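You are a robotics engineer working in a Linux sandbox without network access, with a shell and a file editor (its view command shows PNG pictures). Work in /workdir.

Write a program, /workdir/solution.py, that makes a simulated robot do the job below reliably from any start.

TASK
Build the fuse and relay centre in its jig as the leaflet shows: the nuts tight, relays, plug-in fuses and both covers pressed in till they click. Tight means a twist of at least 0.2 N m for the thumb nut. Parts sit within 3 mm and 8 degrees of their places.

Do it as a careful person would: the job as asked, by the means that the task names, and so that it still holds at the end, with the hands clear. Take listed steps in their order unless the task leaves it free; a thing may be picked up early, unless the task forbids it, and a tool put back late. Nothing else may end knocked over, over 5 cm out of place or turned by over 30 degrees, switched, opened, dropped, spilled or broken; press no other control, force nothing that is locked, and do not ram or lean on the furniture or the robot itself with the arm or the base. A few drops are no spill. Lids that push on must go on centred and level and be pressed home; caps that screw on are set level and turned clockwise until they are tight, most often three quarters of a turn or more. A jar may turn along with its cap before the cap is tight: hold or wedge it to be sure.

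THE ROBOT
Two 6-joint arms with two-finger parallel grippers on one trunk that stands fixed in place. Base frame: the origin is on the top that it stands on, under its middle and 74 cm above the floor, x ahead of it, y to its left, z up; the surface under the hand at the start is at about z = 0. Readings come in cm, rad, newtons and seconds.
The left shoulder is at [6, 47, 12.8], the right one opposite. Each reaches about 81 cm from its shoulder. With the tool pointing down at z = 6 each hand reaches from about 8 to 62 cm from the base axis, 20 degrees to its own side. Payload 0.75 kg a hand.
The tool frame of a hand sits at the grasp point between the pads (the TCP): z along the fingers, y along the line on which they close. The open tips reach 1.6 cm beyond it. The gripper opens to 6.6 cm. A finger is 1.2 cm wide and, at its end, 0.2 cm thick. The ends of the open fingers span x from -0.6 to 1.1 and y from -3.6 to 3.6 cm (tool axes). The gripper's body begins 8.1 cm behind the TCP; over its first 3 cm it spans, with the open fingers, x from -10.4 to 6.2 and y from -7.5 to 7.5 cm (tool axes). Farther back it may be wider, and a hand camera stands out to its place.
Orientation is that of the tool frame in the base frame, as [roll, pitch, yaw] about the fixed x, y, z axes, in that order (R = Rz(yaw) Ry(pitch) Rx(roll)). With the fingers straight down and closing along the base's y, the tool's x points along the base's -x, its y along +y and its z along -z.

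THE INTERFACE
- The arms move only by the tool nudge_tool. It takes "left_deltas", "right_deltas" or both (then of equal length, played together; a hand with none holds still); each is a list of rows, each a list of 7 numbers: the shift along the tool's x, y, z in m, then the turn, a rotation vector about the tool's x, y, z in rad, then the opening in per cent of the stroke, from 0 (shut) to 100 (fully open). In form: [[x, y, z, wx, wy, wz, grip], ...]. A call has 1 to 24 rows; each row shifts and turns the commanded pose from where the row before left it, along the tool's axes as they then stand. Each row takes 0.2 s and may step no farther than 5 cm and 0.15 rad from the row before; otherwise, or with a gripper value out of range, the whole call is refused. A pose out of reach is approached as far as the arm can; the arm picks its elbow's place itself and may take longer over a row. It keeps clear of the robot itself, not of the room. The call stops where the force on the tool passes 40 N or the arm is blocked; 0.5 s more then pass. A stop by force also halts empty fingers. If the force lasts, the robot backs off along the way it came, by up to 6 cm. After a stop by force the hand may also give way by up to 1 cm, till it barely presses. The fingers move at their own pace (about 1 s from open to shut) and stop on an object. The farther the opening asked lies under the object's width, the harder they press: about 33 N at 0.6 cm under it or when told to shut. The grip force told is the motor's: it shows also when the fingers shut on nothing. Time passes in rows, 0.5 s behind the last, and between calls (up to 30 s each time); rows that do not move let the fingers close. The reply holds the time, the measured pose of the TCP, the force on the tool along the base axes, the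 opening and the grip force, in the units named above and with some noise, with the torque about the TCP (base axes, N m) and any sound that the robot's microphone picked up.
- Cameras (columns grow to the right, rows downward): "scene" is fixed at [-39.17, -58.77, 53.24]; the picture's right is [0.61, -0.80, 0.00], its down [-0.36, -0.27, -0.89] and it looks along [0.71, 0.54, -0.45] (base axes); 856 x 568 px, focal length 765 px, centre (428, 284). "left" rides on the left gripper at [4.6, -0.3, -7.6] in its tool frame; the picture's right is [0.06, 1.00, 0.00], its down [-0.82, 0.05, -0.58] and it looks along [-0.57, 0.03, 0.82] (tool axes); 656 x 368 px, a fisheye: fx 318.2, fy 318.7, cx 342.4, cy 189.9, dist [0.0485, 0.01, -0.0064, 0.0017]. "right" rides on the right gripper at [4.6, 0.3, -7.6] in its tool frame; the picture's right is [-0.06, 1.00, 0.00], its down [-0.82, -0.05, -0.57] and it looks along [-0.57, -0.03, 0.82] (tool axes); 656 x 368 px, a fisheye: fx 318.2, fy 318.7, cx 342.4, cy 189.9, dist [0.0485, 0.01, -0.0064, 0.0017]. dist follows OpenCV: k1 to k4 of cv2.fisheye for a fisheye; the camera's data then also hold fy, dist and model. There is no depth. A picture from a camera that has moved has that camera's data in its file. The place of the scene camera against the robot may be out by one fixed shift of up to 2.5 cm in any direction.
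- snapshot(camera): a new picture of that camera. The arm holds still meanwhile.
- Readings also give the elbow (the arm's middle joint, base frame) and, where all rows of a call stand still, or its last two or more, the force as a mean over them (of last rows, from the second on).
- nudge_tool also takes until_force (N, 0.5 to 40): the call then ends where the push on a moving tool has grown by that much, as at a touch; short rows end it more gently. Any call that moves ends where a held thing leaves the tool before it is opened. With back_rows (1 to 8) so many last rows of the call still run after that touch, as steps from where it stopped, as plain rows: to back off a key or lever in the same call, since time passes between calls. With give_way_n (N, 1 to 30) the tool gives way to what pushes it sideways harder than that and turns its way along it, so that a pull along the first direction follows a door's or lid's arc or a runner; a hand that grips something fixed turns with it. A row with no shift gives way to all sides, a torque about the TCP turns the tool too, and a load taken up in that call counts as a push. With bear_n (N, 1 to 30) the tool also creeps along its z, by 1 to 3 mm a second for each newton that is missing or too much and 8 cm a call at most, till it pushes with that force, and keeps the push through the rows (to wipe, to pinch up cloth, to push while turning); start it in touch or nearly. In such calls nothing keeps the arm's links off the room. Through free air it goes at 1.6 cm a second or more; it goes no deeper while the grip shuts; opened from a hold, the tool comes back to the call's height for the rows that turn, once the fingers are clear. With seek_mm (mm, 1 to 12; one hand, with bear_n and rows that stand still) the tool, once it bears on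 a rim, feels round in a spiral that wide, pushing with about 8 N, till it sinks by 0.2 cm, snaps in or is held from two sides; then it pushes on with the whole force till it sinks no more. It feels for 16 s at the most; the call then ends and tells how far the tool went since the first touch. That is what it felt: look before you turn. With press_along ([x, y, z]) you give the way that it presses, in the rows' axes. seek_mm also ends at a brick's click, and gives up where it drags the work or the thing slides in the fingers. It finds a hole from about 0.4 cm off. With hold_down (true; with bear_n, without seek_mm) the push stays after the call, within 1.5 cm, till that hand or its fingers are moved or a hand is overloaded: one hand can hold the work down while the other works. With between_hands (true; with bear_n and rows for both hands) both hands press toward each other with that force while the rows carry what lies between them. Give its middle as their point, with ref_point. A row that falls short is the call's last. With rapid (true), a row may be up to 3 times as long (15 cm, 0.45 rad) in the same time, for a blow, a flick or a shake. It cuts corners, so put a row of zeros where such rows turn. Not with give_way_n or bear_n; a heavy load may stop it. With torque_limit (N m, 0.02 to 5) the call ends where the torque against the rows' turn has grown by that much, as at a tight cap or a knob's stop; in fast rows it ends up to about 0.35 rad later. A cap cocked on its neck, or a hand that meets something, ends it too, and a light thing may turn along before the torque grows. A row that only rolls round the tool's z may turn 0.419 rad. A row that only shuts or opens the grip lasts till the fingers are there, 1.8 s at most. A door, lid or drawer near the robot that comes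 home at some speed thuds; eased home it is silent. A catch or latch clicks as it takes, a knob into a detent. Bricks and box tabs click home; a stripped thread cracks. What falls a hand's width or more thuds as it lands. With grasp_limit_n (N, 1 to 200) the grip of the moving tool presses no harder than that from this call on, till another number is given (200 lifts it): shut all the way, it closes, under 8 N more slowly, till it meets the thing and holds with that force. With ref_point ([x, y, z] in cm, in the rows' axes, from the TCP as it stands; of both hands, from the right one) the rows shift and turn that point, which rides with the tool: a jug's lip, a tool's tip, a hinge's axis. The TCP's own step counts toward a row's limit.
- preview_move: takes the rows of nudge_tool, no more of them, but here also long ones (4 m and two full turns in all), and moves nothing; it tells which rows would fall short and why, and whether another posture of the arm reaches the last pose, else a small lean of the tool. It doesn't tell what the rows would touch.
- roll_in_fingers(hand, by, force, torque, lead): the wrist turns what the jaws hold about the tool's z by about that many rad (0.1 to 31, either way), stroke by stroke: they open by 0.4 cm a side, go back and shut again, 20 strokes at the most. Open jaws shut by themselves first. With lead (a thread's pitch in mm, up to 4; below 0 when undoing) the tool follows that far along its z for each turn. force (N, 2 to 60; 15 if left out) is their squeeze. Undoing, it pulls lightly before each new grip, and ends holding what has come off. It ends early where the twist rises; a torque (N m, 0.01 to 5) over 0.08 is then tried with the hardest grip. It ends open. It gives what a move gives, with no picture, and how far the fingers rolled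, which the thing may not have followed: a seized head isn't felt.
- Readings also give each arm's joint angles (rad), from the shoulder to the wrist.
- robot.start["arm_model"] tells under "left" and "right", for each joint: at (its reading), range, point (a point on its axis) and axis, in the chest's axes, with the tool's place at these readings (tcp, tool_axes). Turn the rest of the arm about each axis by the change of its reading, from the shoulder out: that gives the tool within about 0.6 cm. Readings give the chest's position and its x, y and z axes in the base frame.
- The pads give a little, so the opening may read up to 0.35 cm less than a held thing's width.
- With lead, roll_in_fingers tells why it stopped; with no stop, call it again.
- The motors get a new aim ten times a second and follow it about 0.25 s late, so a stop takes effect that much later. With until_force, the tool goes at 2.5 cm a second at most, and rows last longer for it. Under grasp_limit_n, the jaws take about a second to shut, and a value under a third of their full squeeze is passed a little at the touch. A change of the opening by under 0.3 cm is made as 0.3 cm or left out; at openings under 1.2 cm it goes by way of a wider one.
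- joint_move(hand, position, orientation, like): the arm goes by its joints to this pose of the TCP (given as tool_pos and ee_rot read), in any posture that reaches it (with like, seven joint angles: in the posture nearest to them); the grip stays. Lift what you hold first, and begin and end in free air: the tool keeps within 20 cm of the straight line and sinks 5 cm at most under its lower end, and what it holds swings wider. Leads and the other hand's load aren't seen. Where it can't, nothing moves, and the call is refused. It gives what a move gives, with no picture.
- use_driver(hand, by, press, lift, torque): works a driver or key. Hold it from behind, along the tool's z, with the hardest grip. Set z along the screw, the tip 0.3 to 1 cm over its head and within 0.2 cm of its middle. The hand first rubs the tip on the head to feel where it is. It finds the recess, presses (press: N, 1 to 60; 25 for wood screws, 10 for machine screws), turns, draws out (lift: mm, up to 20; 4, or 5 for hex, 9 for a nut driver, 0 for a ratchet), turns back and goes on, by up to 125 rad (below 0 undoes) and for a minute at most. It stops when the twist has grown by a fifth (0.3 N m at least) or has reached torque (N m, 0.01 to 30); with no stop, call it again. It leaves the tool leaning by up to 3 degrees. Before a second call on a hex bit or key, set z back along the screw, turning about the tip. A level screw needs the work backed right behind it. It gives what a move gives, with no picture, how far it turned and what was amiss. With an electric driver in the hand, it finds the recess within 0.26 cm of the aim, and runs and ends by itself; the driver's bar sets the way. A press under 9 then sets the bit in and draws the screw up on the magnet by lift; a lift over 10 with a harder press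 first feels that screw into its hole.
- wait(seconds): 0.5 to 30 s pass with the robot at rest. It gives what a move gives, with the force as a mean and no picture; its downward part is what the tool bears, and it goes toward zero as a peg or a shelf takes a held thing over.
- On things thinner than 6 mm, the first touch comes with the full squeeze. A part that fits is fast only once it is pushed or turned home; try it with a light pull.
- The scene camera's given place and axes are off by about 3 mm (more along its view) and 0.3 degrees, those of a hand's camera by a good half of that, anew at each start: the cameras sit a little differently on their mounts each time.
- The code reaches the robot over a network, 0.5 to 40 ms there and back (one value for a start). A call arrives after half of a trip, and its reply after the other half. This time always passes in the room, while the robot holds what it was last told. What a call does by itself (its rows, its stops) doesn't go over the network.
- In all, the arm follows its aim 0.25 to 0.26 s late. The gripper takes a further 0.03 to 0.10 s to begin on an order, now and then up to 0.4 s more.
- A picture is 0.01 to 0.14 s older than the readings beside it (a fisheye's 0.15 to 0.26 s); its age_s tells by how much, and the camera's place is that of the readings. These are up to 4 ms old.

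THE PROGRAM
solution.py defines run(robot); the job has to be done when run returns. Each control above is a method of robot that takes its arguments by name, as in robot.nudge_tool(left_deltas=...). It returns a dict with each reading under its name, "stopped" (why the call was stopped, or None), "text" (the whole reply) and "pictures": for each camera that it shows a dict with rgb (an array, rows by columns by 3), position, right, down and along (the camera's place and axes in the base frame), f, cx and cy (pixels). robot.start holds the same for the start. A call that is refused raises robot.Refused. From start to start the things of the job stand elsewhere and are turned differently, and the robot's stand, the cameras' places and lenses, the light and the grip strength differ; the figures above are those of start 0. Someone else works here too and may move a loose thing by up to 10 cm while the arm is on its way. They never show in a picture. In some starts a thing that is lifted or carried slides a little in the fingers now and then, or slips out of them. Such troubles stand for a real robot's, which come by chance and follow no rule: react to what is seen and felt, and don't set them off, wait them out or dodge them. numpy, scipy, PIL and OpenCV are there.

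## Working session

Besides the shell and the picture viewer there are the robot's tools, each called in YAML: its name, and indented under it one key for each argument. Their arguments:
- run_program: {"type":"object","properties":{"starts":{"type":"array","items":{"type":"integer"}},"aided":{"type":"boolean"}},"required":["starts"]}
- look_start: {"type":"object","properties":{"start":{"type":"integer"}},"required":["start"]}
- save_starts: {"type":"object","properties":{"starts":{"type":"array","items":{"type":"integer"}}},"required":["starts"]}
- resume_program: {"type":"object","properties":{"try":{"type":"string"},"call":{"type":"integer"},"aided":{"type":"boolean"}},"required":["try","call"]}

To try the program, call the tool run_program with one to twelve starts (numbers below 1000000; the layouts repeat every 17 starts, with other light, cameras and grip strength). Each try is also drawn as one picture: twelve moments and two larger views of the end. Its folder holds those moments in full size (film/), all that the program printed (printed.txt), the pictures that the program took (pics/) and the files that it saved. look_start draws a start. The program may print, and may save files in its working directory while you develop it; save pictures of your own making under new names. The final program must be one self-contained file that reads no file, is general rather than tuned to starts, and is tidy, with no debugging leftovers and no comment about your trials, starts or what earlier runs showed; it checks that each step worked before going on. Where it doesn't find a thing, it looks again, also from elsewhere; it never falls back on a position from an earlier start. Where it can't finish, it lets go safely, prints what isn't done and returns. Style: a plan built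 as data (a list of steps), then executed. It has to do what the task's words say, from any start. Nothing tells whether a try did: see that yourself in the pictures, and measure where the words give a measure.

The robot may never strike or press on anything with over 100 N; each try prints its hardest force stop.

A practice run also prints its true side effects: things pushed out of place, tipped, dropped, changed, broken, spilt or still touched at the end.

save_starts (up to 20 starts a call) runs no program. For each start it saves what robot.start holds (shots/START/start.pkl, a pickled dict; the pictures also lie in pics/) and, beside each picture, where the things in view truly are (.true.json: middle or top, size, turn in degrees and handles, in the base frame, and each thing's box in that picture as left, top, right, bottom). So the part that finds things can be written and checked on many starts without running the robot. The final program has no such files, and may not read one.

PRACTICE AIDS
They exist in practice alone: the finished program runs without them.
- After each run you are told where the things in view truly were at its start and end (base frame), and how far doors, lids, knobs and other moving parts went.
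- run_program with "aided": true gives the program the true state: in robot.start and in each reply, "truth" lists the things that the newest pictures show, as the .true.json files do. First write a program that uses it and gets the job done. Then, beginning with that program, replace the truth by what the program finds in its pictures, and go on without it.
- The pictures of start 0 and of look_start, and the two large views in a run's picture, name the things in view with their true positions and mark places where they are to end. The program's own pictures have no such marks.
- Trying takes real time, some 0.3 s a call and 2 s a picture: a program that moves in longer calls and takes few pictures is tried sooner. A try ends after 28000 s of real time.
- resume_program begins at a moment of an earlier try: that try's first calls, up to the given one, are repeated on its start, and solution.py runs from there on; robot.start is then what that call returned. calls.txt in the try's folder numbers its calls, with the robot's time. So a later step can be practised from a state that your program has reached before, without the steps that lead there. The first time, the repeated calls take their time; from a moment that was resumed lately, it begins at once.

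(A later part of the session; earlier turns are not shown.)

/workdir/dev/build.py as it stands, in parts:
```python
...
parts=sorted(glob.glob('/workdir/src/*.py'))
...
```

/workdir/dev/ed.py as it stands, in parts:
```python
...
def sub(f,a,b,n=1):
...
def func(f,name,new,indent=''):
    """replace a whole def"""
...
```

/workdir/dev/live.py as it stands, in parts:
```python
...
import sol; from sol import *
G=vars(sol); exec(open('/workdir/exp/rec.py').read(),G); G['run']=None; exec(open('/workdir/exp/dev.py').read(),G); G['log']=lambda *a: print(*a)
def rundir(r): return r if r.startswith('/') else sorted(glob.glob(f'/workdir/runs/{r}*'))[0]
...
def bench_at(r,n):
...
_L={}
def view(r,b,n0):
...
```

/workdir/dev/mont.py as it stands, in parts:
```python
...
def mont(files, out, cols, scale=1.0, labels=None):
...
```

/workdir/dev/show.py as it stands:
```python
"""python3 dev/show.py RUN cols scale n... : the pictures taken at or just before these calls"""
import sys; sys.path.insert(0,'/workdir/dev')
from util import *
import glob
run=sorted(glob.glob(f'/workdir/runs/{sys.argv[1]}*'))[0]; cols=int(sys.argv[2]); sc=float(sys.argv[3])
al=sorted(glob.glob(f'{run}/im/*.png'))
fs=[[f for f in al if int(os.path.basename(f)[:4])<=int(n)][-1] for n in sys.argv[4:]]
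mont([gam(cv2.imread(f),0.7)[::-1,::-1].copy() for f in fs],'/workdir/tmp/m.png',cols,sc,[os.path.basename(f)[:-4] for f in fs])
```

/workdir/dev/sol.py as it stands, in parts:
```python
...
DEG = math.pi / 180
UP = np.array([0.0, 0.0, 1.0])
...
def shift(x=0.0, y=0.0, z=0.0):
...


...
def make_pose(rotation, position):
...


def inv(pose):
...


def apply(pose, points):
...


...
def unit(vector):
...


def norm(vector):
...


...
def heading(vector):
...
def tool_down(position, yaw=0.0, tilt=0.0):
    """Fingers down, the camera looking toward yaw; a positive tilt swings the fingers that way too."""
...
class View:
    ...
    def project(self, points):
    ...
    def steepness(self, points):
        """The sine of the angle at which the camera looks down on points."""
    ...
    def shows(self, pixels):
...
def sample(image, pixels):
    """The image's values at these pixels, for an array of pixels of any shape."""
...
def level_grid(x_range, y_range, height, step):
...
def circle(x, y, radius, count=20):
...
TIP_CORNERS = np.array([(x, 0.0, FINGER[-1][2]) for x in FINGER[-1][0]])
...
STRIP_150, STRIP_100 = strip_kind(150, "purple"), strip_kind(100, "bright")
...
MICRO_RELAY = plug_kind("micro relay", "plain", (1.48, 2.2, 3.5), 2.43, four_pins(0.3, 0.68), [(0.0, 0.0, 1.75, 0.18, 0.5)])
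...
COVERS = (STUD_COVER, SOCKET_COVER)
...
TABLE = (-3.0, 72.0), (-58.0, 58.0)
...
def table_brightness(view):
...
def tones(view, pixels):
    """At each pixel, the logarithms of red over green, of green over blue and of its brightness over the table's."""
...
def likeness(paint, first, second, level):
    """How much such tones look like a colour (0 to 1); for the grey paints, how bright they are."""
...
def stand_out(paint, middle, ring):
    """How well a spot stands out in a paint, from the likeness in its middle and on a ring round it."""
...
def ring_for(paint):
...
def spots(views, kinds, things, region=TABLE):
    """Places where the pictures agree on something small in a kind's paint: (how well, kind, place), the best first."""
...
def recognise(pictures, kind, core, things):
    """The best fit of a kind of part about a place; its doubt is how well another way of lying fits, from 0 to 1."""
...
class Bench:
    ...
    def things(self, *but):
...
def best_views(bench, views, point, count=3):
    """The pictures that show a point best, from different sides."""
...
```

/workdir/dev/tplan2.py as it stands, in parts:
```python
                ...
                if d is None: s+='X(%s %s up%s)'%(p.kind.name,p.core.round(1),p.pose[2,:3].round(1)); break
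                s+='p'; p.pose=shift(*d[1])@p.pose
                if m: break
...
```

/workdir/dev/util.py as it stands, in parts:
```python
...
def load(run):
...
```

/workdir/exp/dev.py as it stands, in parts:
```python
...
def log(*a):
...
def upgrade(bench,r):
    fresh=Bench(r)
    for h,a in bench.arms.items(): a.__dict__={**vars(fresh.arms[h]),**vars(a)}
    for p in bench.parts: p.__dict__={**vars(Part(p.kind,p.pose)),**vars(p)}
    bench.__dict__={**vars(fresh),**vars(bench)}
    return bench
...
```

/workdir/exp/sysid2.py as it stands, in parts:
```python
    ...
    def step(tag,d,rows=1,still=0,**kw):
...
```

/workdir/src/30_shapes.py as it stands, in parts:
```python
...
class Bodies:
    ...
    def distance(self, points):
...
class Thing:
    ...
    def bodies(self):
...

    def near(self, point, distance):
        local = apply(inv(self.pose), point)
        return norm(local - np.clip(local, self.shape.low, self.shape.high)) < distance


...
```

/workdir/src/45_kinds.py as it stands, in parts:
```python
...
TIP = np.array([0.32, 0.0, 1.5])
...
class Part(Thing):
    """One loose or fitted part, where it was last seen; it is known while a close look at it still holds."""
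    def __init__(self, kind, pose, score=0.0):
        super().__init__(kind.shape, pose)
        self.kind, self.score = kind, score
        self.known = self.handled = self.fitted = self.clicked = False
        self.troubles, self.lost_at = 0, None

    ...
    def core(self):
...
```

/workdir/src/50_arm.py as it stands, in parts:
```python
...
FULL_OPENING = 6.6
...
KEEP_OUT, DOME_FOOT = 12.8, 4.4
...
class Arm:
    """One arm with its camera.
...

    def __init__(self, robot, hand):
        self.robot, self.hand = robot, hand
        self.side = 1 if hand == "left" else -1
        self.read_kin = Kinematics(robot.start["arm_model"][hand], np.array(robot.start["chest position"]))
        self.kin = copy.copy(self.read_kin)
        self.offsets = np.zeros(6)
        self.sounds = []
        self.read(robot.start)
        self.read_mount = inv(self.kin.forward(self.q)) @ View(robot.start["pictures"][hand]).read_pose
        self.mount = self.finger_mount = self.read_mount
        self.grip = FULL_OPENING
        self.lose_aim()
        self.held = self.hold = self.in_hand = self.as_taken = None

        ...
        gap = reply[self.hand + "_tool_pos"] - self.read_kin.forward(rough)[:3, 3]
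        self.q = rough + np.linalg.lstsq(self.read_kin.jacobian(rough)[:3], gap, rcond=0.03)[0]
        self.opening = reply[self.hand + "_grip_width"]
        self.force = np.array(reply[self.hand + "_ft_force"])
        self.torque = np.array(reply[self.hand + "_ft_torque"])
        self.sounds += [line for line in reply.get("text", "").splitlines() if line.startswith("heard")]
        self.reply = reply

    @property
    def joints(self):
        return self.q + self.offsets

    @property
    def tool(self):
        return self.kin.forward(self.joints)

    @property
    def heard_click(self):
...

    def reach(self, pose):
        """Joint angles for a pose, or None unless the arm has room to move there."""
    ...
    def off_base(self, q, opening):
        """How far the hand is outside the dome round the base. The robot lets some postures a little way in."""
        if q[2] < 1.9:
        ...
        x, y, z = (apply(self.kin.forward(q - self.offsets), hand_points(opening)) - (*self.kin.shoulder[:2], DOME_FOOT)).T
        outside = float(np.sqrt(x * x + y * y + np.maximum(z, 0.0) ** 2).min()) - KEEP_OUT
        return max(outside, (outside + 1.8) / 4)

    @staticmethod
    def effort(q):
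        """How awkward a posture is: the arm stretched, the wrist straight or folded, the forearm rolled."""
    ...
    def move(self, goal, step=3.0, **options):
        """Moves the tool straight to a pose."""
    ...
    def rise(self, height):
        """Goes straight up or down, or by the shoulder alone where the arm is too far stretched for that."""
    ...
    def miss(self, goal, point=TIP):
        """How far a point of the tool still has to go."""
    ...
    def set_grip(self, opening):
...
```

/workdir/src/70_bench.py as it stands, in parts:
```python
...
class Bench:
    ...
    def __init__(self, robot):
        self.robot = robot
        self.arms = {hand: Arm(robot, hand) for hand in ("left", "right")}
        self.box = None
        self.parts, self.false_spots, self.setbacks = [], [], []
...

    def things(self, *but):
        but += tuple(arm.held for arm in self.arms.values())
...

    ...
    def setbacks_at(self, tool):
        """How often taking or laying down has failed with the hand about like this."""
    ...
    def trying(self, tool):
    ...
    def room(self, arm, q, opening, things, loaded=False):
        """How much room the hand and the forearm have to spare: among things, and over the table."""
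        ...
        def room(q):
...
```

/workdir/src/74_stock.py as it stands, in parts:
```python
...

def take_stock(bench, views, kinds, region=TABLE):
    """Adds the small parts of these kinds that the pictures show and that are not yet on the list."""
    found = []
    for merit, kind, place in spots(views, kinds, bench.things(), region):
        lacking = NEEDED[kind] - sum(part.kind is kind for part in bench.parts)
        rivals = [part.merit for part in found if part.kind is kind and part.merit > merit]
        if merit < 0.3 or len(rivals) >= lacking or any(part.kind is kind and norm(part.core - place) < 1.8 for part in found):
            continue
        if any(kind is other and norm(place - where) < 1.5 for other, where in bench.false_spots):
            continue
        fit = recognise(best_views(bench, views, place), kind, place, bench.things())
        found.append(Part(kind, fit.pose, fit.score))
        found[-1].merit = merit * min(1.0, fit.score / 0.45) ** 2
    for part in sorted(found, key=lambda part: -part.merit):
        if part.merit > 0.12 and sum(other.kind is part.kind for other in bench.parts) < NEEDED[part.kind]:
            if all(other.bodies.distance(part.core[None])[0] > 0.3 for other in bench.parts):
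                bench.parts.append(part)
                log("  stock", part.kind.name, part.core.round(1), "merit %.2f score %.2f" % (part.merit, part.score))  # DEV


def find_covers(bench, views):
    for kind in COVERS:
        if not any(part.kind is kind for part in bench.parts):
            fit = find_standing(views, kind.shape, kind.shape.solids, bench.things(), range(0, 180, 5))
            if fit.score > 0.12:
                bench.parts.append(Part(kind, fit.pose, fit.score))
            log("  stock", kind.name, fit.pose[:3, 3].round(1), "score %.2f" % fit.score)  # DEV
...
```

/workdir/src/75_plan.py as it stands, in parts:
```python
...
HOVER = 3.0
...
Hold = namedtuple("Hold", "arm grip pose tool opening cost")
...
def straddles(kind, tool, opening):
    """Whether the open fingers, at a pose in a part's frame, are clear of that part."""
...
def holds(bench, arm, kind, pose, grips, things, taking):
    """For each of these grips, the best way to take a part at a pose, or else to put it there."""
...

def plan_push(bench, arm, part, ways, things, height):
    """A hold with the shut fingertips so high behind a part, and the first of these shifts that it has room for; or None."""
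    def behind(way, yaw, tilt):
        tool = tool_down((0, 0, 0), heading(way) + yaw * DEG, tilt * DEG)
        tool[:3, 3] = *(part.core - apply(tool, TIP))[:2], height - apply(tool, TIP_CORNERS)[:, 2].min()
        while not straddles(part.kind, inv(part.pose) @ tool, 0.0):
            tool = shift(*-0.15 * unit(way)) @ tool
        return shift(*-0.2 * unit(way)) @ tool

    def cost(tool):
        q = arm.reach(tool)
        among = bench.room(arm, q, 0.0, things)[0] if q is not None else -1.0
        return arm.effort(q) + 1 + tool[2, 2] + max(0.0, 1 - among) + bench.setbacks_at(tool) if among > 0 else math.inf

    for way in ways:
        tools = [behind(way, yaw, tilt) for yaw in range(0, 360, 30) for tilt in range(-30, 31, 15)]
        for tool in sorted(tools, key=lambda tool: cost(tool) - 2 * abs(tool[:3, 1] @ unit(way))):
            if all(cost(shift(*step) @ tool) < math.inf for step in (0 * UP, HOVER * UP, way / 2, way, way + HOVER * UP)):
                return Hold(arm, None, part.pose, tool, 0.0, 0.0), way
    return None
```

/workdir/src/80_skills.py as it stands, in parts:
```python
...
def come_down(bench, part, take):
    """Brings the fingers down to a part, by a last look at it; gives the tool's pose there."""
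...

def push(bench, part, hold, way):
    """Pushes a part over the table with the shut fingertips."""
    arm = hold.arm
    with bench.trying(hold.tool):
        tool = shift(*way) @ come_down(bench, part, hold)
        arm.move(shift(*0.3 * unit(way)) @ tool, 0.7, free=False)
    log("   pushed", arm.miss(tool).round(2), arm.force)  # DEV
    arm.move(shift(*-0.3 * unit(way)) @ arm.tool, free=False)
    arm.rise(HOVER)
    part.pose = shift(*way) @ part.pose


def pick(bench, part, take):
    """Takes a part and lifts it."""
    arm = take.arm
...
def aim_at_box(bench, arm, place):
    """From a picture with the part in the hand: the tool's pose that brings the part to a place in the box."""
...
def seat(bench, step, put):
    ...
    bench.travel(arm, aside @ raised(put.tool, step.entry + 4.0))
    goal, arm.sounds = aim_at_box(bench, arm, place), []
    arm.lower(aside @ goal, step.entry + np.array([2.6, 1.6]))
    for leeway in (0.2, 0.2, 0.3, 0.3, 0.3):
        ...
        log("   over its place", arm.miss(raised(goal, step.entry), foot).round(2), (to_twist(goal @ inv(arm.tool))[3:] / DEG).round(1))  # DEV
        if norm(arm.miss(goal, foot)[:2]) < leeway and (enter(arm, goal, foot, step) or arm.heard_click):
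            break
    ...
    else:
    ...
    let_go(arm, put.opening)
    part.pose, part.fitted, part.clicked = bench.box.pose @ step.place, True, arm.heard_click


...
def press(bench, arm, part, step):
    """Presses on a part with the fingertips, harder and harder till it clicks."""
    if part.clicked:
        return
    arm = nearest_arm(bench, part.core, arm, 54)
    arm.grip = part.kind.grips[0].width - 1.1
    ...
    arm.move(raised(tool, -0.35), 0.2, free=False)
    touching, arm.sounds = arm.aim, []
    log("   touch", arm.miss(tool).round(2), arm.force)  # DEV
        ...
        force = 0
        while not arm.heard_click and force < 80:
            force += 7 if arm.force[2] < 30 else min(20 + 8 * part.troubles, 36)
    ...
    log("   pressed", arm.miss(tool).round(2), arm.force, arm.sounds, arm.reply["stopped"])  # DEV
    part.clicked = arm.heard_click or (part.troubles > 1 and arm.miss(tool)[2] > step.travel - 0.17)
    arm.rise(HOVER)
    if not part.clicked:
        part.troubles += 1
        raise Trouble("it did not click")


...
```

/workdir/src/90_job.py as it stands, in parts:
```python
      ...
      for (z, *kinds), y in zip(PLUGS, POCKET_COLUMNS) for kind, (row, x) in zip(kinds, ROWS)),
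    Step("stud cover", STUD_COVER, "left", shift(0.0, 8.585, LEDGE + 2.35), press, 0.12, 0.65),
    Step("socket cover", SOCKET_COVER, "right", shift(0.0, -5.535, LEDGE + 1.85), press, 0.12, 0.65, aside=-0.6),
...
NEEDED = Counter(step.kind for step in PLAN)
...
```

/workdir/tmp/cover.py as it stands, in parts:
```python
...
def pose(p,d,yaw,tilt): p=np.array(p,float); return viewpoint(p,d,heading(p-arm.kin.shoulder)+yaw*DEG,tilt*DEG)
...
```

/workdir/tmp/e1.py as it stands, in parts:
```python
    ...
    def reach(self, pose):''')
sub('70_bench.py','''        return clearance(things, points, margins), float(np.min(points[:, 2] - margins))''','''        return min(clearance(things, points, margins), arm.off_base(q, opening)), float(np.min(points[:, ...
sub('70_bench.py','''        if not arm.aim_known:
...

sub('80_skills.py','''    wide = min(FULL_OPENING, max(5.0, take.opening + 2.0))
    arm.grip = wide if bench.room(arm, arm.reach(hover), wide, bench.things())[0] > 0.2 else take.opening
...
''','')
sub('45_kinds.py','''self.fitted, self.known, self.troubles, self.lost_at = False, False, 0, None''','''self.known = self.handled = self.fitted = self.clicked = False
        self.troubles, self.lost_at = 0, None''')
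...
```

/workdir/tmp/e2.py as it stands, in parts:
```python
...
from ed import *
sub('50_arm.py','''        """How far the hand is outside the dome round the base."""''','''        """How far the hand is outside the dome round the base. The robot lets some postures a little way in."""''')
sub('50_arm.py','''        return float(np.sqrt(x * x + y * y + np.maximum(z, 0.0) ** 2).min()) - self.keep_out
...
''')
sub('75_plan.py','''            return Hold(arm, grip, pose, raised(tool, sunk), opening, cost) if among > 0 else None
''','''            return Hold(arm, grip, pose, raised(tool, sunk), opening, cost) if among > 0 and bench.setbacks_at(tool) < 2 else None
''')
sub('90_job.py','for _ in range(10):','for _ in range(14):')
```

View /workdir/runs/036_start13/film.png

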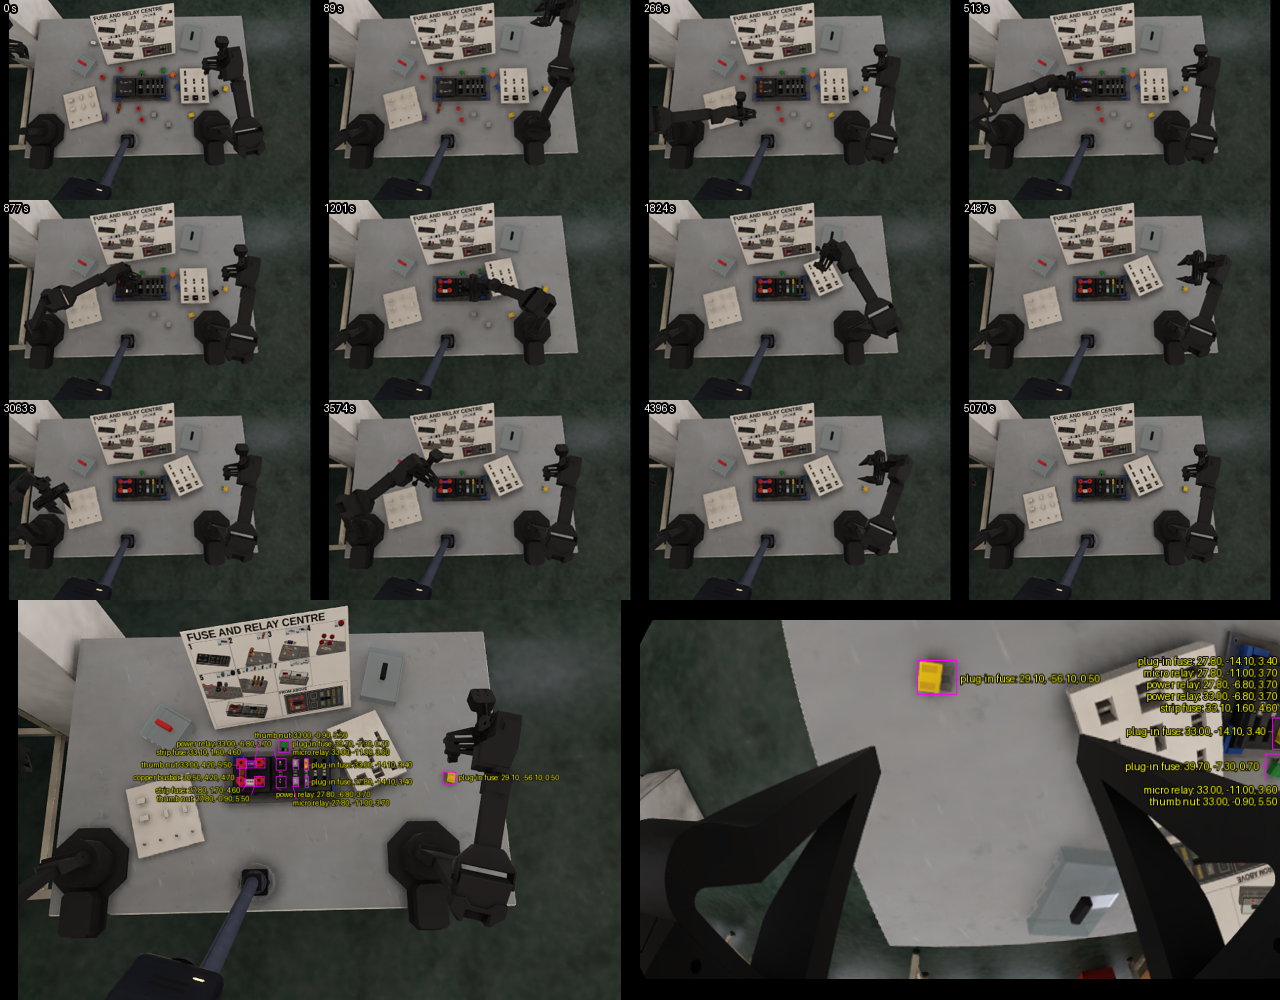

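```bash
cd /workdir; awk '$1>=776 && $1<=830' runs/036_start13/log.txt | cut -c1-150; python3 dev/tr.py 036_start13 784 800 | cut -c1-160; python3 dev/show.py 036_start13 3 0.62 780 786 796 799 806 839
```

```text
 776 CKPT power relay, far row t=1040 cpu=63 real=1432
 783   examine power relay 2 [ 23.19 -37.92   3.25] up [0.03 0.05 1.  ] score 0.77 doubt 0.64 odd 0.00
 783   move True right cost 0.73 tilts 3 0 width 2.78 [33.3 -6.5  6. ]
 786    last look 0.83 (was 0.77) seen 62 [-0.09 -0.02 -0.04]
 792    at grip [ 0.04 -0.15 -0.02] [-0.3  0.   3. ]
 793    shut 2.71 2.78
 796    in hand 0.68 seen 54 [-0.142 -0.012  0.184  0.001 -0.049 -0.005]
 799    in hand 0.61 seen 44 [ 0.054 -0.001 -0.001  0.001  0.016  0.003]
 799    box 0.72 seen 167 [ 0.023 -0.054  0.027 -0.004 -0.003 -0.002]
 806    in hand 0.51 seen 55 [ 0.057  0.009 -0.012 -0.001  0.007  0.004]
 806    box 0.64 seen 141 [ 0.042 -0.061  0.004 -0.005 -0.003 -0.002]
 806    over its place [ 0.03 -0.06 -0.59] [-0.7 -0.1 -0.1]
 810    entered [-0.13  0.04 -0.3 ] [ 1.9  1.2 13.5]
 812    felt [ 0.04 -0.07 -0.02] [ 1.9  2.8 -0.8] None []
 812    seated [ 0.04 -0.07 -0.02] [ 1.9  2.8 -0.8]
 817    box 0.60 seen 270 [-0.021  0.037 -0.003 -0.006 -0.005 -0.002]
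 817    measure power relay, far row [0.06 0.16 0.21] angle 3.1 score 0.58 seen 63
 820    box 0.64 seen 192 [-0.027  0.031  0.012 -0.006 -0.004 -0.002]
 826    touch [-0.06  0.01 -0.07] [ 1.7  0.6 11.6]
 827    press 7 [-0.08  0.02 -0.06] [ 0.3 -0.1 19.1] []
 828    press 14 [-0.09  0.06  0.01] [ 1.1  0.5 21.3] []
 829    press 21 [-0.09  0.06  0.01] [ 0.4 -0.5 26. ] []
 830    press 28 [-0.04  0.08  0.05] [ 0.8  2.  29.7] []
784 nudge 20 [ 23.93 -38.3    7.41] [ 0.5 -1.   2.1] 6.6 ('power', [23.3, -38.0, 2.7], 0.0, 2) 
785 wait 0 [ 23.88 -38.27   7.34] [ 0.1 -0.8  2.7] 6.6 ('power', [23.3, -38.0, 2.7], 0.0, 2) 
787 nudge 1 [ 23.86 -38.28   7.3 ] [-0.5  0.8  1.4] 4.4 ('power', [23.3, -38.0, 2.7], 0.0, 2) 
788 nudge 1 [ 23.86 -38.26   6.74] [ 1.5 -0.2  2.2] 4.4 ('power', [23.3, -38.0, 2.7], 0.0, 2) 
789 nudge 1 [ 23.81 -38.2    6.09] [ 1.1 -0.3  4.2] 4.4 ('power', [23.3, -38.0, 2.7], 0.0, 2) 
790 nudge 1 [ 23.75 -38.16   5.49] [-0.5 -0.7  2.8] 4.4 ('power', [23.3, -38.0, 2.7], 0.0, 2) 
791 nudge 1 [ 23.86 -38.16   5.01] [0.6 0.4 4.1] 4.4 ('power', [23.3, -38.0, 2.7], 0.0, 2) 
792 nudge 1 [ 23.75 -38.03   4.59] [-0.3  0.   3. ] 4.4 ('power', [23.3, -38.0, 2.7], 0.0, 2) 
793 nudge 1 [ 23.73 -38.19   4.51] [ 0.7 -1.7  3.4] 2.71 ('power', [23.3, -38.0, 2.7], 0.0, 2) 
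794 nudge 2 [ 23.76 -38.35   7.58] [  2.8   0.9 -10. ] 2.71 ('power', [23.3, -38.1, 5.7], 0.0, 2) 
795 wait 0 [ 23.77 -38.34   7.68] [ 2.1  0.7 -8.1] 2.71 ('power', [23.3, -38.1, 5.8], 0.0, 2) 
797 nudge 12 [33.25 -6.04 10.39] [-4.9 -7.2 -2.4] 2.77 ('power', [33.2, -6.7, 8.7], 87.0, 7) 
798 wait 0 [33.27 -5.96 10.4 ] [-4.7 -8.  -2.1] 2.77 ('power', [33.2, -6.6, 8.7], 87.0, 7) 
800 nudge 2 [33.13 -5.91  8.69] [0.6 1.7 3.1] 2.77 ('power', [33.1, -6.5, 7.0], 87.0, 6) 
```

View /workdir/tmp/m.png

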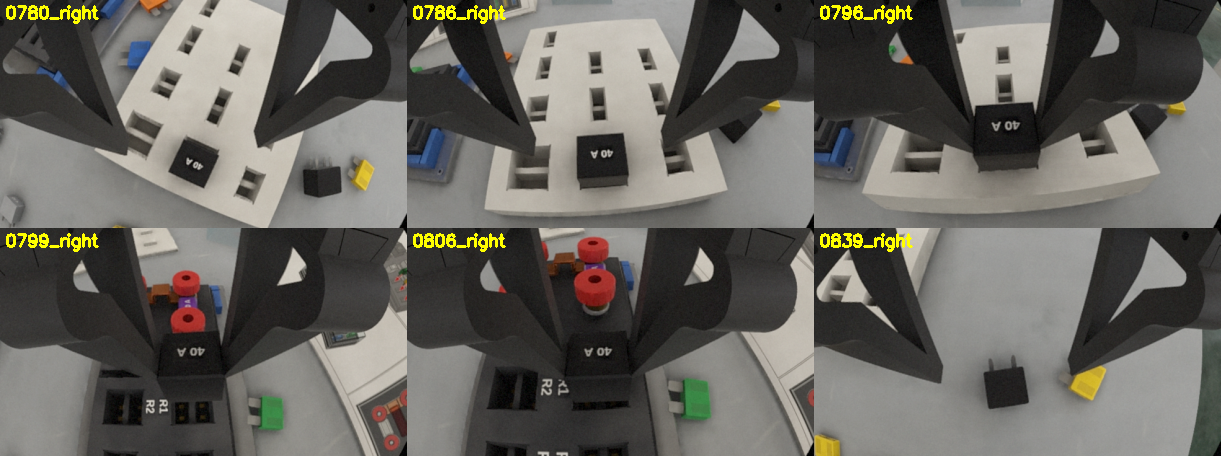

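```bash
cd /workdir; export OMP_NUM_THREADS=1 OPENBLAS_NUM_THREADS=1; cat > tmp/w1.py <<'E'
import sys; sys.path.insert(0,'dev')
from live import *
r='036_start21'; b=bench_at(r,125); d=rundir(r)
ns=[int(os.path.basename(f)[:4]) for f in sorted(glob.glob(d+'/im/*.png'))]; ns=[n for n in ns if 0<n<112]
V=[view(r,b,n) for n in ns]; P=np.array([13.7,31,0.7]); th=b.things(*[p for p in b.parts if p.kind not in COVERS])
print([(round(m,2),p.round(1)) for m,k,p in spots(V,[STRIP_100],th)])
print([(t.pose[:2,3].round(1),round(heading(t.pose[:,0])/DEG)) for t in b.fixtures])
ims=[];labs=[]
for v in V:
    px=v.project(P)
    if v.shows(px) and v.steepness(P)>.45:
        pts=P+np.c_[np.vstack([circle(0,0,.55,6),ring_for('bright')]),np.zeros(18)]; val=likeness('bright',*tones(v,v.project(pts)))
        g=level_grid((P[0]-7,P[0]+7),(P[1]-7,P[1]+7),1.,.06); ims.append(np.uint8(sample(v.image,v.project(g)))[::-1,::-1,::-1].copy())
        labs.append('%d %.2f'%(v.n,stand_out('bright',val[:6].mean(),val[6:]))); print(v.n,val[:6].mean().round(2),val[6:].round(1),table_brightness(v))
mont(ims,'tmp/m.png',5,1,labs)
E
python3 tmp/w1.py
```

```text
[(0.72, array([13.4, 31.2,  1.4])), (0.42, array([ 22.2, -30.4,   3.1])), (0.0, array([71.4,  4. ,  4.2])), (0.0, array([71.8, -4. ,  3.1])), (0.0, array([71.8, 10. ,  0.6])), (0.0, array([ 50.2, -26.8,   2.2])), (0.0, array([71.8, -0.8,  4.2])), (0.0, array([ 71.8, -10.4,   1.4]))]
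[(array([0., 0.]), 0), (array([ 6., 47.]), 0), (array([  6., -47.]), 0), (array([ 31.8, -37.5]), 1), (array([30.8, 25. ]), 1), (array([58.7, -6.6]), 1)]
21 0.29 [-0.5 -0.6 -0.3 -0.3  0.4  0.1  0.4 -0.5 -0.1 -0.2 -0.4 -0.1] 132.0
47 0.45 [-0.4 -0.1  0.3  0.3  0.3  0.5  0.4  0.2  0.3  0.1  0.4 -0.3] 147.0
84 0.29 [-0.5 -0.6 -0.4 -0.4 -0.2  0.4  0.  -0.2 -0.1 -0.1 -0.1 -0.3] 150.0
87 0.31 [-0.2 -0.2 -0.3 -0.5 -0.2  0.4  0.4 -0.1 -0.  -0.  -0.  -0.1] 155.0
103 0.29 [-0.5 -0.4 -0.4 -0.4 -0.5  0.4  0.4 -0.3 -0.2 -0.2 -0.3 -0.4] 147.0
106 0.32 [-0.3 -0.5 -0.4 -0.4 -0.4  0.3  0.4 -0.1 -0.2 -0.1 -0.2 -0.3] 162.0
```

View /workdir/tmp/m.png

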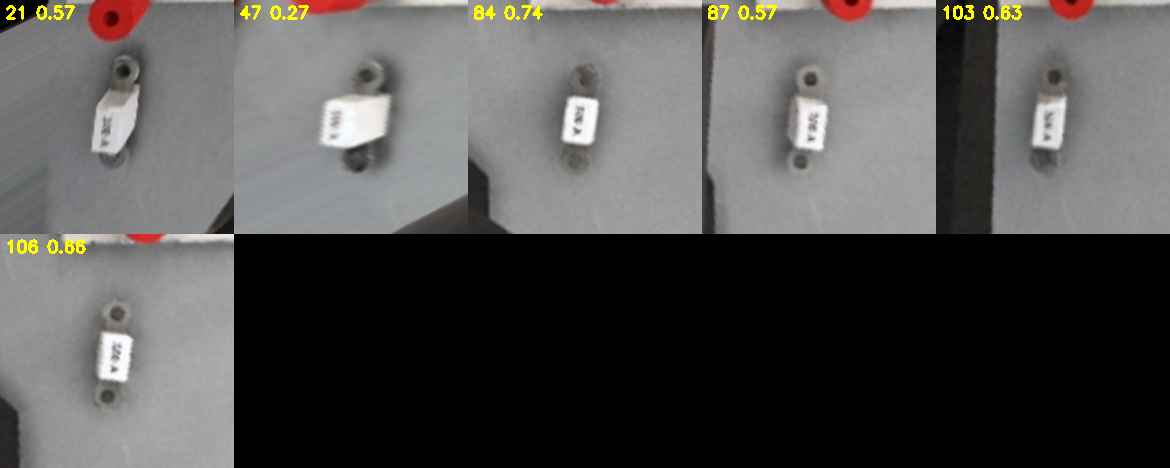

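```bash
cd /workdir; grep -E "stock" runs/036_start21/log.txt | awk '$1<380' | grep -E "micro|100 A" | cut -c1-100; grep -E "stock" runs/036_start21/log.txt | awk '$1>1500' | grep -E "micro|100 A" | cut -c1-100; echo; awk '$1>=205 && $1<=345' runs/036_start13/log.txt | grep -vE "box|in hand"| cut -c1-140; awk '$1>=790 && $1<=825' runs/036_start24/log.txt | grep -vE "box|in hand"| cut -c1-140
```

```text
 109   stock micro relay [ 20.6 -21.9   0.9] merit 0.85 score 0.58
 109   stock micro relay [13.4 31.2  1.4] merit 0.77 score 0.56
 293   stock micro relay [13.5 31.2  1.3] merit 0.85 score 0.53
 293   stock micro relay [ 20.5 -21.9   1.2] merit 0.84 score 0.69
 370   stock micro relay [13.4 31.2  1.5] merit 0.87 score 0.53
 370   stock micro relay [ 20.5 -21.9   1.1] merit 0.81 score 0.63
1533   stock micro relay [ 20.5 -21.9   1.1] merit 0.86 score 0.66
1533   stock micro relay [13.5 31.2  1.4] merit 0.78 score 0.54
1610   stock micro relay [13.4 31.2  1.3] merit 0.83 score 0.53
1610   stock micro relay [ 20.5 -22.    1.2] merit 0.82 score 0.63
1688   stock micro relay [ 20.5 -21.9   1.3] merit 0.84 score 0.65
1688   stock micro relay [14.5  0.3  0.9] merit 0.80 score 0.59
1688   stock 100 A strip fuse [13.5 31.2  1.1] merit 0.69 score 0.63

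 206    last look 0.45 (was 0.56) seen 42 [-0.04 -0.04 -0.  ]
 212    at grip [-0.01  0.07 -0.05] [ 0.7 -1.6  2.7]
 213    pushed [-0.1   0.04 -0.36] [ 1.1 -9.5  0.5]
 221   examine 150 A strip fuse 2 [14.15 14.09  0.75] up [ 0.02  0.99 -0.1 ] score 0.57 doubt 0.74 odd 0.02
 224   examine 150 A strip fuse 3 [14.09 14.16  0.84] up [ 0.01  1.   -0.1 ] score 0.55 doubt 0.70 odd 0.00
 224   push 150 A strip fuse [-0.4  1.4  0. ]
 228    last look 0.46 (was 0.55) seen 42 [ 0.02 -0.15 -0.01]
 234    at grip [-0.03 -0.03  0.1 ] [-0.8 -1.3  2.3]
 235    pushed [-0.    0.04 -0.13] [ 3.7 -9.2 -0.6]
 243   examine 150 A strip fuse 2 [13.89 14.42  0.8 ] up [0.02 1.   0.07] score 0.39 doubt 0.96 odd 0.02
 246   examine 150 A strip fuse 3 [13.91 14.46  0.86] up [-0.    1.   -0.06] score 0.55 doubt 0.59 odd 0.00
 246   push 150 A strip fuse [-0.4  1.5  0. ]
 249    last look 0.47 (was 0.55) seen 42 [ 0.07 -0.08 -0.01]
 255    at grip [ 0.    0.02 -0.01] [-0.3 -0.8  2.6]
 256    pushed [-0.11  0.22 -0.24] [  1.9 -10.5   1. ]
 264   examine 150 A strip fuse 2 [13.92 14.55  0.95] up [ 0.02  1.   -0.07] score 0.56 doubt 0.70 odd 0.00
 264   push 150 A strip fuse [-0.4  1.4  0. ]
 267    last look 0.43 (was 0.56) seen 42 [0.06 0.06 0.  ]
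 273    at grip [-0.11 -0.06 -0.16] [ 1.1 -0.9  3.3]
 274    pushed [-0.25  0.26 -0.44] [ 3.8 -9.9  1.7]
 276   TROUBLE 150 A strip fuse there is no way to take it
 284   examine 150 A strip fuse 2 [14.   14.43  0.94] up [0.01 1.   0.02] score 0.56 doubt 0.71 odd 0.00
 284   move False left cost 1.36 tilts 44 45 width 2.62 [46.  46.8  2.1]
 287    last look 0.57 (was 0.56) seen 101 [-0.02  0.01  0.  ]
 293    at grip [ 0.04 -0.04  0.  ] [0.3 2.2 1.3]
 294    shut 2.6 2.62
 304    put down [-0.18 -0.04 -0.34] [-0.8  1.2  5.6]
 309    lies 0.48
 315   examine 150 A strip fuse 2 [46.15 45.8   0.79] up [-0.01 -0.02  1.  ] score 0.67 doubt 0.76 odd 0.00
 318   examine 150 A strip fuse 3 [46.19 45.8   0.8 ] up [-0.   -0.02  1.  ] score 0.65 doubt 0.52 odd 0.00
 318   move True left cost 0.17 tilts 1 0 width 1.62 [33.4  1.2  5.8]
 321    last look 0.67 (was 0.65) seen 105 [-0.02  0.08  0.04]
 327    at grip [ 0.04 -0.09 -0.08] [-1.5  0.6  1.4]
 328    shut 1.58 1.62
 341    over its place [ 0.06 -0.01 -0.3 ] [-0.5 -0.4 -0.1]
 345    entered [-0.26  0.25 -1.62] [ 1.   0.7 14.4]
 794   examine micro relay 2 [  3.9  -27.41   0.94] up [-1.    0.    0.02] score 0.53 doubt 0.58 odd 0.00
 794   move False right cost 1.64 tilts 1 0 width 2.2 [14.2  5.7  1.7]
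 798    last look 0.74 (was 0.53) seen 81 [ 0.04 -0.14 -0.04]
 804    at grip [0.11 0.04 0.  ] [-1.3  1.2  2.9]
 805    shut 2.09 2.2
 808   TROUBLE micro relay, far row no free way
 817    put down [-0.02 -0.09 -0.24] [ 2.1 -0.9  8.9]
 822    lies 0.56
 822   move False right cost 1.55 tilts 0 0 width 2.2 [ 42.  -54.4   1.7]
 825    last look 0.54 (was 0.56) seen 85 [-0.01 -0.02  0.04]
```

```bash
cd /workdir; export OMP_NUM_THREADS=1 OPENBLAS_NUM_THREADS=1; cat > tmp/w2.py <<'E'
import sys; sys.path.insert(0,'dev')
from live import *
import live
for r in sys.argv[1:]:
    live.rundir=lambda r:'/workdir/runs/'+r
    b=bench_at(r,125); d='/workdir/runs/'+r
    ns=[int(os.path.basename(f)[:4]) for f in sorted(glob.glob(d+'/im/*.png'))]; ns=[n for n in ns if 0<n<112]
    V=[view(r,b,n) for n in ns]; T=load(d)[0][3]['truth']; b.parts=[p for p in b.parts if p.kind in COVERS]; th=b.things()
    S=spots(V,[STRIP_100,MICRO_RELAY],th)
    for t in T:
        if t['name'] in('strip fuse','micro relay'):
            s=''; c=np.array(t['centre'])
            for k in (STRIP_100,MICRO_RELAY):
                m=[(m,p) for m,kk,p in S if kk is k and norm((p-c)[:2])<2 and m>.25]
                if m:
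                    f=recognise(best_views(b,V,m[0][1]),k,m[0][1],th); s+=' | %s m%.2f s%.2f w%3.0f'%(k.name[:5],m[0][0],f.score,f.worth)
            if s: print(r[-7:],t['name'][:5],s,flush=True)
    live._L.clear()
E
(python3 tmp/w2.py 034_start{1,2,3,4,5,6,7,8,9,10,11,12} > tmp/p0.txt 2>&1 & python3 tmp/w2.py 036_start{13,14,15,16,17,19,20,21,24,25,28,29} > tmp/p1.txt 2>&1; wait); cat tmp/p0.txt tmp/p1.txt | grep "|.*|"; echo; cat tmp/p0.txt tmp/p1.txt | grep -v "|.*|" | awk '{print $2,$4,$5,$6,$7}' | sort | tr '\n' ';'
```

```text
_start1 strip  | 100 A m0.76 s0.74 w157 | micro m0.85 s0.52 w115
_start2 strip  | 100 A m0.49 s0.57 w145 | micro m0.65 s0.45 w 88
_start3 strip  | 100 A m0.62 s0.79 w185 | micro m0.60 s0.47 w 98
_start4 strip  | 100 A m0.71 s0.61 w143 | micro m0.63 s0.54 w113
_start5 strip  | 100 A m0.59 s0.65 w160 | micro m0.50 s0.42 w 85
_start5 micro  | 100 A m0.41 s0.28 w 33 | micro m0.91 s0.54 w132
_start6 strip  | 100 A m0.57 s0.77 w214 | micro m0.40 s0.57 w120
_start6 micro  | 100 A m0.49 s0.32 w 37 | micro m0.93 s0.56 w112
_start7 strip  | 100 A m0.78 s0.69 w157 | micro m0.56 s0.40 w 76
_start8 strip  | 100 A m0.68 s0.62 w155 | micro m0.75 s0.46 w 92
_start9 strip  | 100 A m0.69 s0.57 w123 | micro m0.66 s0.48 w 81
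start10 strip  | 100 A m0.69 s0.63 w163 | micro m0.63 s0.45 w 78
start11 strip  | 100 A m0.58 s0.68 w176 | micro m0.44 s0.44 w 97
start12 strip  | 100 A m0.72 s0.73 w197 | micro m0.54 s0.42 w 88
start13 strip  | 100 A m0.71 s0.75 w209 | micro m0.56 s0.45 w 74
start14 strip  | 100 A m0.83 s0.66 w169 | micro m0.53 s0.52 w100
start15 strip  | 100 A m0.58 s0.74 w155 | micro m0.69 s0.42 w 75
start16 strip  | 100 A m0.56 s0.63 w129 | micro m0.49 s0.43 w 71
start17 strip  | 100 A m0.71 s0.66 w167 | micro m0.59 s0.43 w 86
start19 strip  | 100 A m0.51 s0.62 w158 | micro m0.45 s0.41 w 82
start20 strip  | 100 A m0.71 s0.76 w209 | micro m0.59 s0.44 w 92
start21 strip  | 100 A m0.72 s0.64 w152 | micro m0.77 s0.56 w116
start24 strip  | 100 A m0.76 s0.52 w128 | micro m0.59 s0.47 w 71
start25 strip  | 100 A m0.59 s0.60 w153 | micro m0.74 s0.44 w100
start28 strip  | 100 A m0.60 s0.77 w206 | micro m0.49 s0.45 w 97
start29 strip  | 100 A m0.69 s0.79 w214 | micro m0.73 s0.46 w 97

micro micro m0.52 s0.58 w140;micro micro m0.61 s0.46 w;micro micro m0.65 s0.60 w147;micro micro m0.66 s0.59 w139;micro micro m0.67 s0.60 w138;micro micro m0.68 s0.62 w136;micro micro m0.69 s0.58 w146;micro micro m0.70 s0.53 w117;micro micro m0.71 s0.49 w111;micro micro m0.71 s0.51 w115;micro micro m0.71 s0.63 w165;micro micro m0.72 s0.44 w;micro micro m0.72 s0.60 w133;micro micro m0.72 s0.61 w136;micro micro m0.73 s0.58 w118;micro micro m0.74 s0.55 w108;micro micro m0.75 s0.52 w108;micro micro m0.75 s0.56 w127;micro micro m0.75 s0.58 w142;micro micro m0.76 s0.54 w116;micro micro m0.76 s0.62 w124;micro micro m0.77 s0.50 w110;micro micro m0.77 s0.51 w;micro micro m0.77 s0.53 w124;micro micro m0.77 s0.62 w148;micro micro m0.79 s0.62 w142;micro micro m0.80 s0.58 w119;micro micro m0.81 s0.51 w101;micro micro m0.81 s0.60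 w132;micro micro m0.81 s0.66 w120;micro micro m0.81 s0.70 w169;micro micro m0.82 s0.41 w;micro micro m0.83 s0.51 w117;micro micro m0.83 s0.64 w142;micro micro m0.84 s0.54 w113;micro micro m0.84 s0.57 w128;micro micro m0.84 s0.65 w157;micro micro m0.85 s0.48 w106;micro micro m0.85 s0.58 w120;micro micro m0.85 s0.65 w129;micro micro m0.85 s0.65 w168;micro micro m0.87 s0.59 w141;micro micro m0.87 s0.70 w173;micro micro m0.88 s0.56 w116;micro micro m0.89 s0.65 w113;micro micro m0.90 s0.64 w178;
```

```bash
cd /workdir; export OMP_NUM_THREADS=1 OPENBLAS_NUM_THREADS=1; cat > tmp/e3.py <<'E'
import sys; sys.path.insert(0,'dev')
from ed import *
# hard dome again
sub('50_arm.py','''the base. The robot lets some postures a little way in."""''','''the base."""''')
sub('50_arm.py','''        outside = float(np.sqrt(x * x + y * y + np.maximum(z, 0.0) ** 2).min()) - KEEP_OUT
        return max(outside, (outside + 1.8) / 4)
''','''        return float(np.sqrt(x * x + y * y + np.maximum(z, 0.0) ** 2).min()) - KEEP_OUT
''')
# sounds shared
sub('50_arm.py','''    def __init__(self, robot, hand):
        self.robot, self.hand = robot, hand
''','''    def __init__(self, robot, hand, sounds):
        self.robot, self.hand, self.sounds = robot, hand, sounds
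''')
sub('50_arm.py','''        self.sounds = []
''','')
sub('50_arm.py','''    @property
    def heard_click(self):
        return any("snap" in sound or "click" in sound for sound in self.sounds)

''','')
sub('70_bench.py','''        self.robot = robot
        self.arms = {hand: Arm(robot, hand) for hand in ("left", "right")}
''','''        self.robot, self.sounds = robot, []
        self.arms = {hand: Arm(robot, hand, self.sounds) for hand in ("left", "right")}
''')
sub('70_bench.py','''    def things(self, *but):''','''    @property
    def heard_click(self):
        """Whether anything has clicked since the last part was brought to the box."""
        return any("snap" in sound or "click" in sound for sound in self.sounds)

    def things(self, *but):''')
sub('80_skills.py','''    goal, arm.sounds = aim_at_box(bench, arm, place), []
''','''    bench.sounds.clear()
    goal = aim_at_box(bench, arm, place)
''')
sub('80_skills.py','or arm.heard_click):','or bench.heard_click):')
sub('80_skills.py','''    part.pose, part.fitted, part.clicked = bench.box.pose @ step.place, True, arm.heard_click
''','''    part.pose, part.fitted = bench.box.pose @ step.place, True
''')
sub('80_skills.py','''    if part.clicked:
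        return
''','''    if bench.heard_click:
        return
''')
sub('80_skills.py','touching, arm.sounds = arm.aim, []','touching = arm.aim')
sub('80_skills.py','while not arm.heard_click and','while not bench.heard_click and')
sub('80_skills.py','''    part.clicked = arm.heard_click or (part.troubles > 1 and arm.miss(tool)[2] > step.travel - 0.17)
    arm.rise(HOVER)
    if not part.clicked:
''','''    home = bench.heard_click or (part.troubles > 2 and arm.miss(tool)[2] > step.travel - 0.2)
    arm.rise(HOVER)
    if not home:
''')
sub('45_kinds.py','self.known = self.handled = self.fitted = self.clicked = False','self.known = self.handled = self.fitted = False')
sub('90_job.py','LEDGE + 2.35), press, 0.12, 0.65)','LEDGE + 2.42), press, 0.12, 0.58)')
sub('/workdir/exp/dev.py','''    for p in bench.parts: p.__dict__''','''    bench.sounds=[]
    for a in bench.arms.values(): a.sounds=bench.sounds
    for p in bench.parts: p.__dict__''')
# stock
func('74_stock.py','take_stock','''
def take_stock(bench, views, kinds, region=TABLE):
    """Adds the small parts of these kinds that the pictures show and that are not yet on the list.

    Plain grey comes last, since white passes for it too; where two kinds claim a place, the better fit has it.
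    """
    claims = {}
    for merit, kind, place in sorted(spots(views, kinds, bench.things(), region), key=lambda spot: spot[1].paint == "plain"):
        lacking = NEEDED[kind] - sum(part.kind is kind for part in bench.parts)
        alike = [part for part in claims if part.kind is kind]
        if merit < 0.3 or sum(claims[part][0] > merit for part in alike) >= lacking or any(norm(part.core - place) < 1.8 for part in alike):
            continue
        if any(kind is other and norm(place - where) < 1.5 for other, where in bench.false_spots):
            continue
        fit = recognise(best_views(bench, views, place), kind, place, bench.things())
        part, strength = Part(kind, fit.pose, fit.score), merit * fit.worth ** 2
        rivals = [other for other in claims if other.holds(part.core)]
        if all(claims[other][1] < strength for other in rivals):
            claims = {other: claim for other, claim in claims.items() if other not in rivals}
            claims[part] = merit * min(1.0, fit.score / 0.45) ** 2, strength
    for part in sorted(claims, key=claims.get, reverse=True):
        if claims[part][0] > 0.12 and sum(other.kind is part.kind for other in bench.parts) < NEEDED[part.kind]:
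            if not any(other.holds(part.core) for other in bench.parts):
                bench.parts.append(part)
                log("  stock", part.kind.name, part.core.round(1), "merit %.2f score %.2f" % (claims[part][0], part.score))  # DEV
''')
sub('30_shapes.py','''    def near(self, point, distance):''','''    def holds(self, point):
        return self.bodies.distance(point[None])[0] < 0.3

    def near(self, point, distance):''')
# push / drag
func('75_plan.py','plan_push','''
def plan_push(bench, arm, part, ways, things, height):
    """A hold that can slide a part over the table, and the first of these shifts that it has room for; or None.

    The shut fingertips go behind the part at this height, or else the open fingers reach in and take it anyhow.
    """
    def tips_at(place, level, yaw, tilt):
        tool = tool_down((0, 0, 0), yaw, tilt * DEG)
        return make_pose(tool, (*(place - apply(tool, TIP))[:2], level - apply(tool, TIP_CORNERS)[:, 2].min()))

    def behind(way, yaw, tilt):
        tool = tips_at(part.core, height, heading(way) + yaw * DEG, tilt)
        while not straddles(part.kind, inv(part.pose) @ tool, 0.0):
            tool = shift(*-0.15 * unit(way)) @ tool
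        return shift(*-0.2 * unit(way)) @ tool

    def cost(tool, opening):
        q = arm.reach(tool)
        among = bench.room(arm, q, opening, things)[0] if q is not None and bench.setbacks_at(tool) < 2 else -1.0
        return arm.effort(q) + 1 + tool[2, 2] + max(0.0, 1 - among) + bench.setbacks_at(tool) if among > 0 else math.inf

    outward = unit((part.core - arm.kin.shoulder) * (1, 1, 0))
    astride = [(tips_at(part.core + out * outward, 0.2, heading(outward) + yaw * DEG, tilt), opening)
               for out in (0.0, 0.4, 0.8) for yaw in range(-45, 46, 15) for tilt in (-30, -45) for opening in (4.4, 5.5, FULL_OPENING)]
    astride = [(cost(tool, opening) + norm(apply(tool, TIP) - part.core), tool, opening) for tool, opening in astride
               if straddles(part.kind, inv(part.pose) @ tool, opening - 0.8)]
    for way in ways:
        pushes = [behind(way, yaw, tilt) for yaw in range(0, 360, 30) for tilt in range(-30, 31, 15)]
        pushes = [(cost(tool, 0.0) - 2 * abs(tool[:3, 1] @ unit(way)), tool, 0.0) for tool in pushes]
        for _, tool, opening in sorted(pushes + astride, key=lambda entry: entry[0]):
            if all(cost(shift(*step) @ tool, opening) < math.inf for step in (0 * UP, HOVER * UP, way / 2, way, way + HOVER * UP)):
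                return Hold(arm, None, part.pose, tool, opening, 0.0), way
    return None
''')
func('80_skills.py','push','''
def push(bench, part, hold, way):
    """Slides a part over the table, ahead of the shut fingertips or between the fingers."""
    arm = hold.arm
    with bench.trying(hold.tool):
        tool = shift(*way) @ come_down(bench, part, hold)
        arm.set_grip(0.0)
        arm.move(shift(*0.3 * unit(way)) @ tool, 0.7, free=False)
    log("   pushed", hold.opening, arm.opening, arm.miss(tool).round(2), arm.force)  # DEV
    arm.set_grip(hold.opening)
    arm.move(shift(*-0.3 * unit(way)) @ arm.tool, free=False)
    arm.rise(HOVER)
    part.pose = shift(*way) @ part.pose
''')
E
python3 tmp/e3.py; python3 dev/build.py exp/rec.py exp/dev.py; sed -i "s/s+='p'; p.pose/s+='d' if d[0].opening else 'p'; p.pose/" dev/tplan2.py; (python3 dev/tplan2.py 036_start24 036_start19 036_start13 036_start15 > tmp/p0.txt 2>&1 & python3 dev/tplan2.py 036_start25 036_start21 034_start8 034_start7 > tmp/p1.txt 2>&1; wait); cat tmp/p0.txt tmp/p1.txt; cat exp/skip.py
```

```text
2380 lines
036_start24 F F F lF F F F F F rF F rF X(30 A fuse [ 17.6 -39.2   0.9] up[-1.  0.  0.]) rF rF rF prF F F 10s
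036_start19 F F F lF F lF F rF rF rF F rF F F p rF rF F F 10s
036_start13 F p F F F F F F rF F rF drF rF rF F rF rF F F 9s
036_start15 F F F F F lF F rF rF dp F rF F F rF rF rF F F 12s
036_start25 F F F dlF F F lF rF F drF F F rF rF rF rF rF F F 10s
036_start21 dF F ? F F lF F rF rF rF lF rF rF F F prF rF F F 10s
034_start8 F F F dlF F F lF rF F drF F F rF rF rF F rF F F 11s
034_start7 F F F lF F F F F F rF rF rF pX(30 A fuse [ 19.  -40.6   0.6] up[-1.  0.  0.]) rF rF rF prF F F 13s
SKIP=['busbar','strip','nut','fuse']
```

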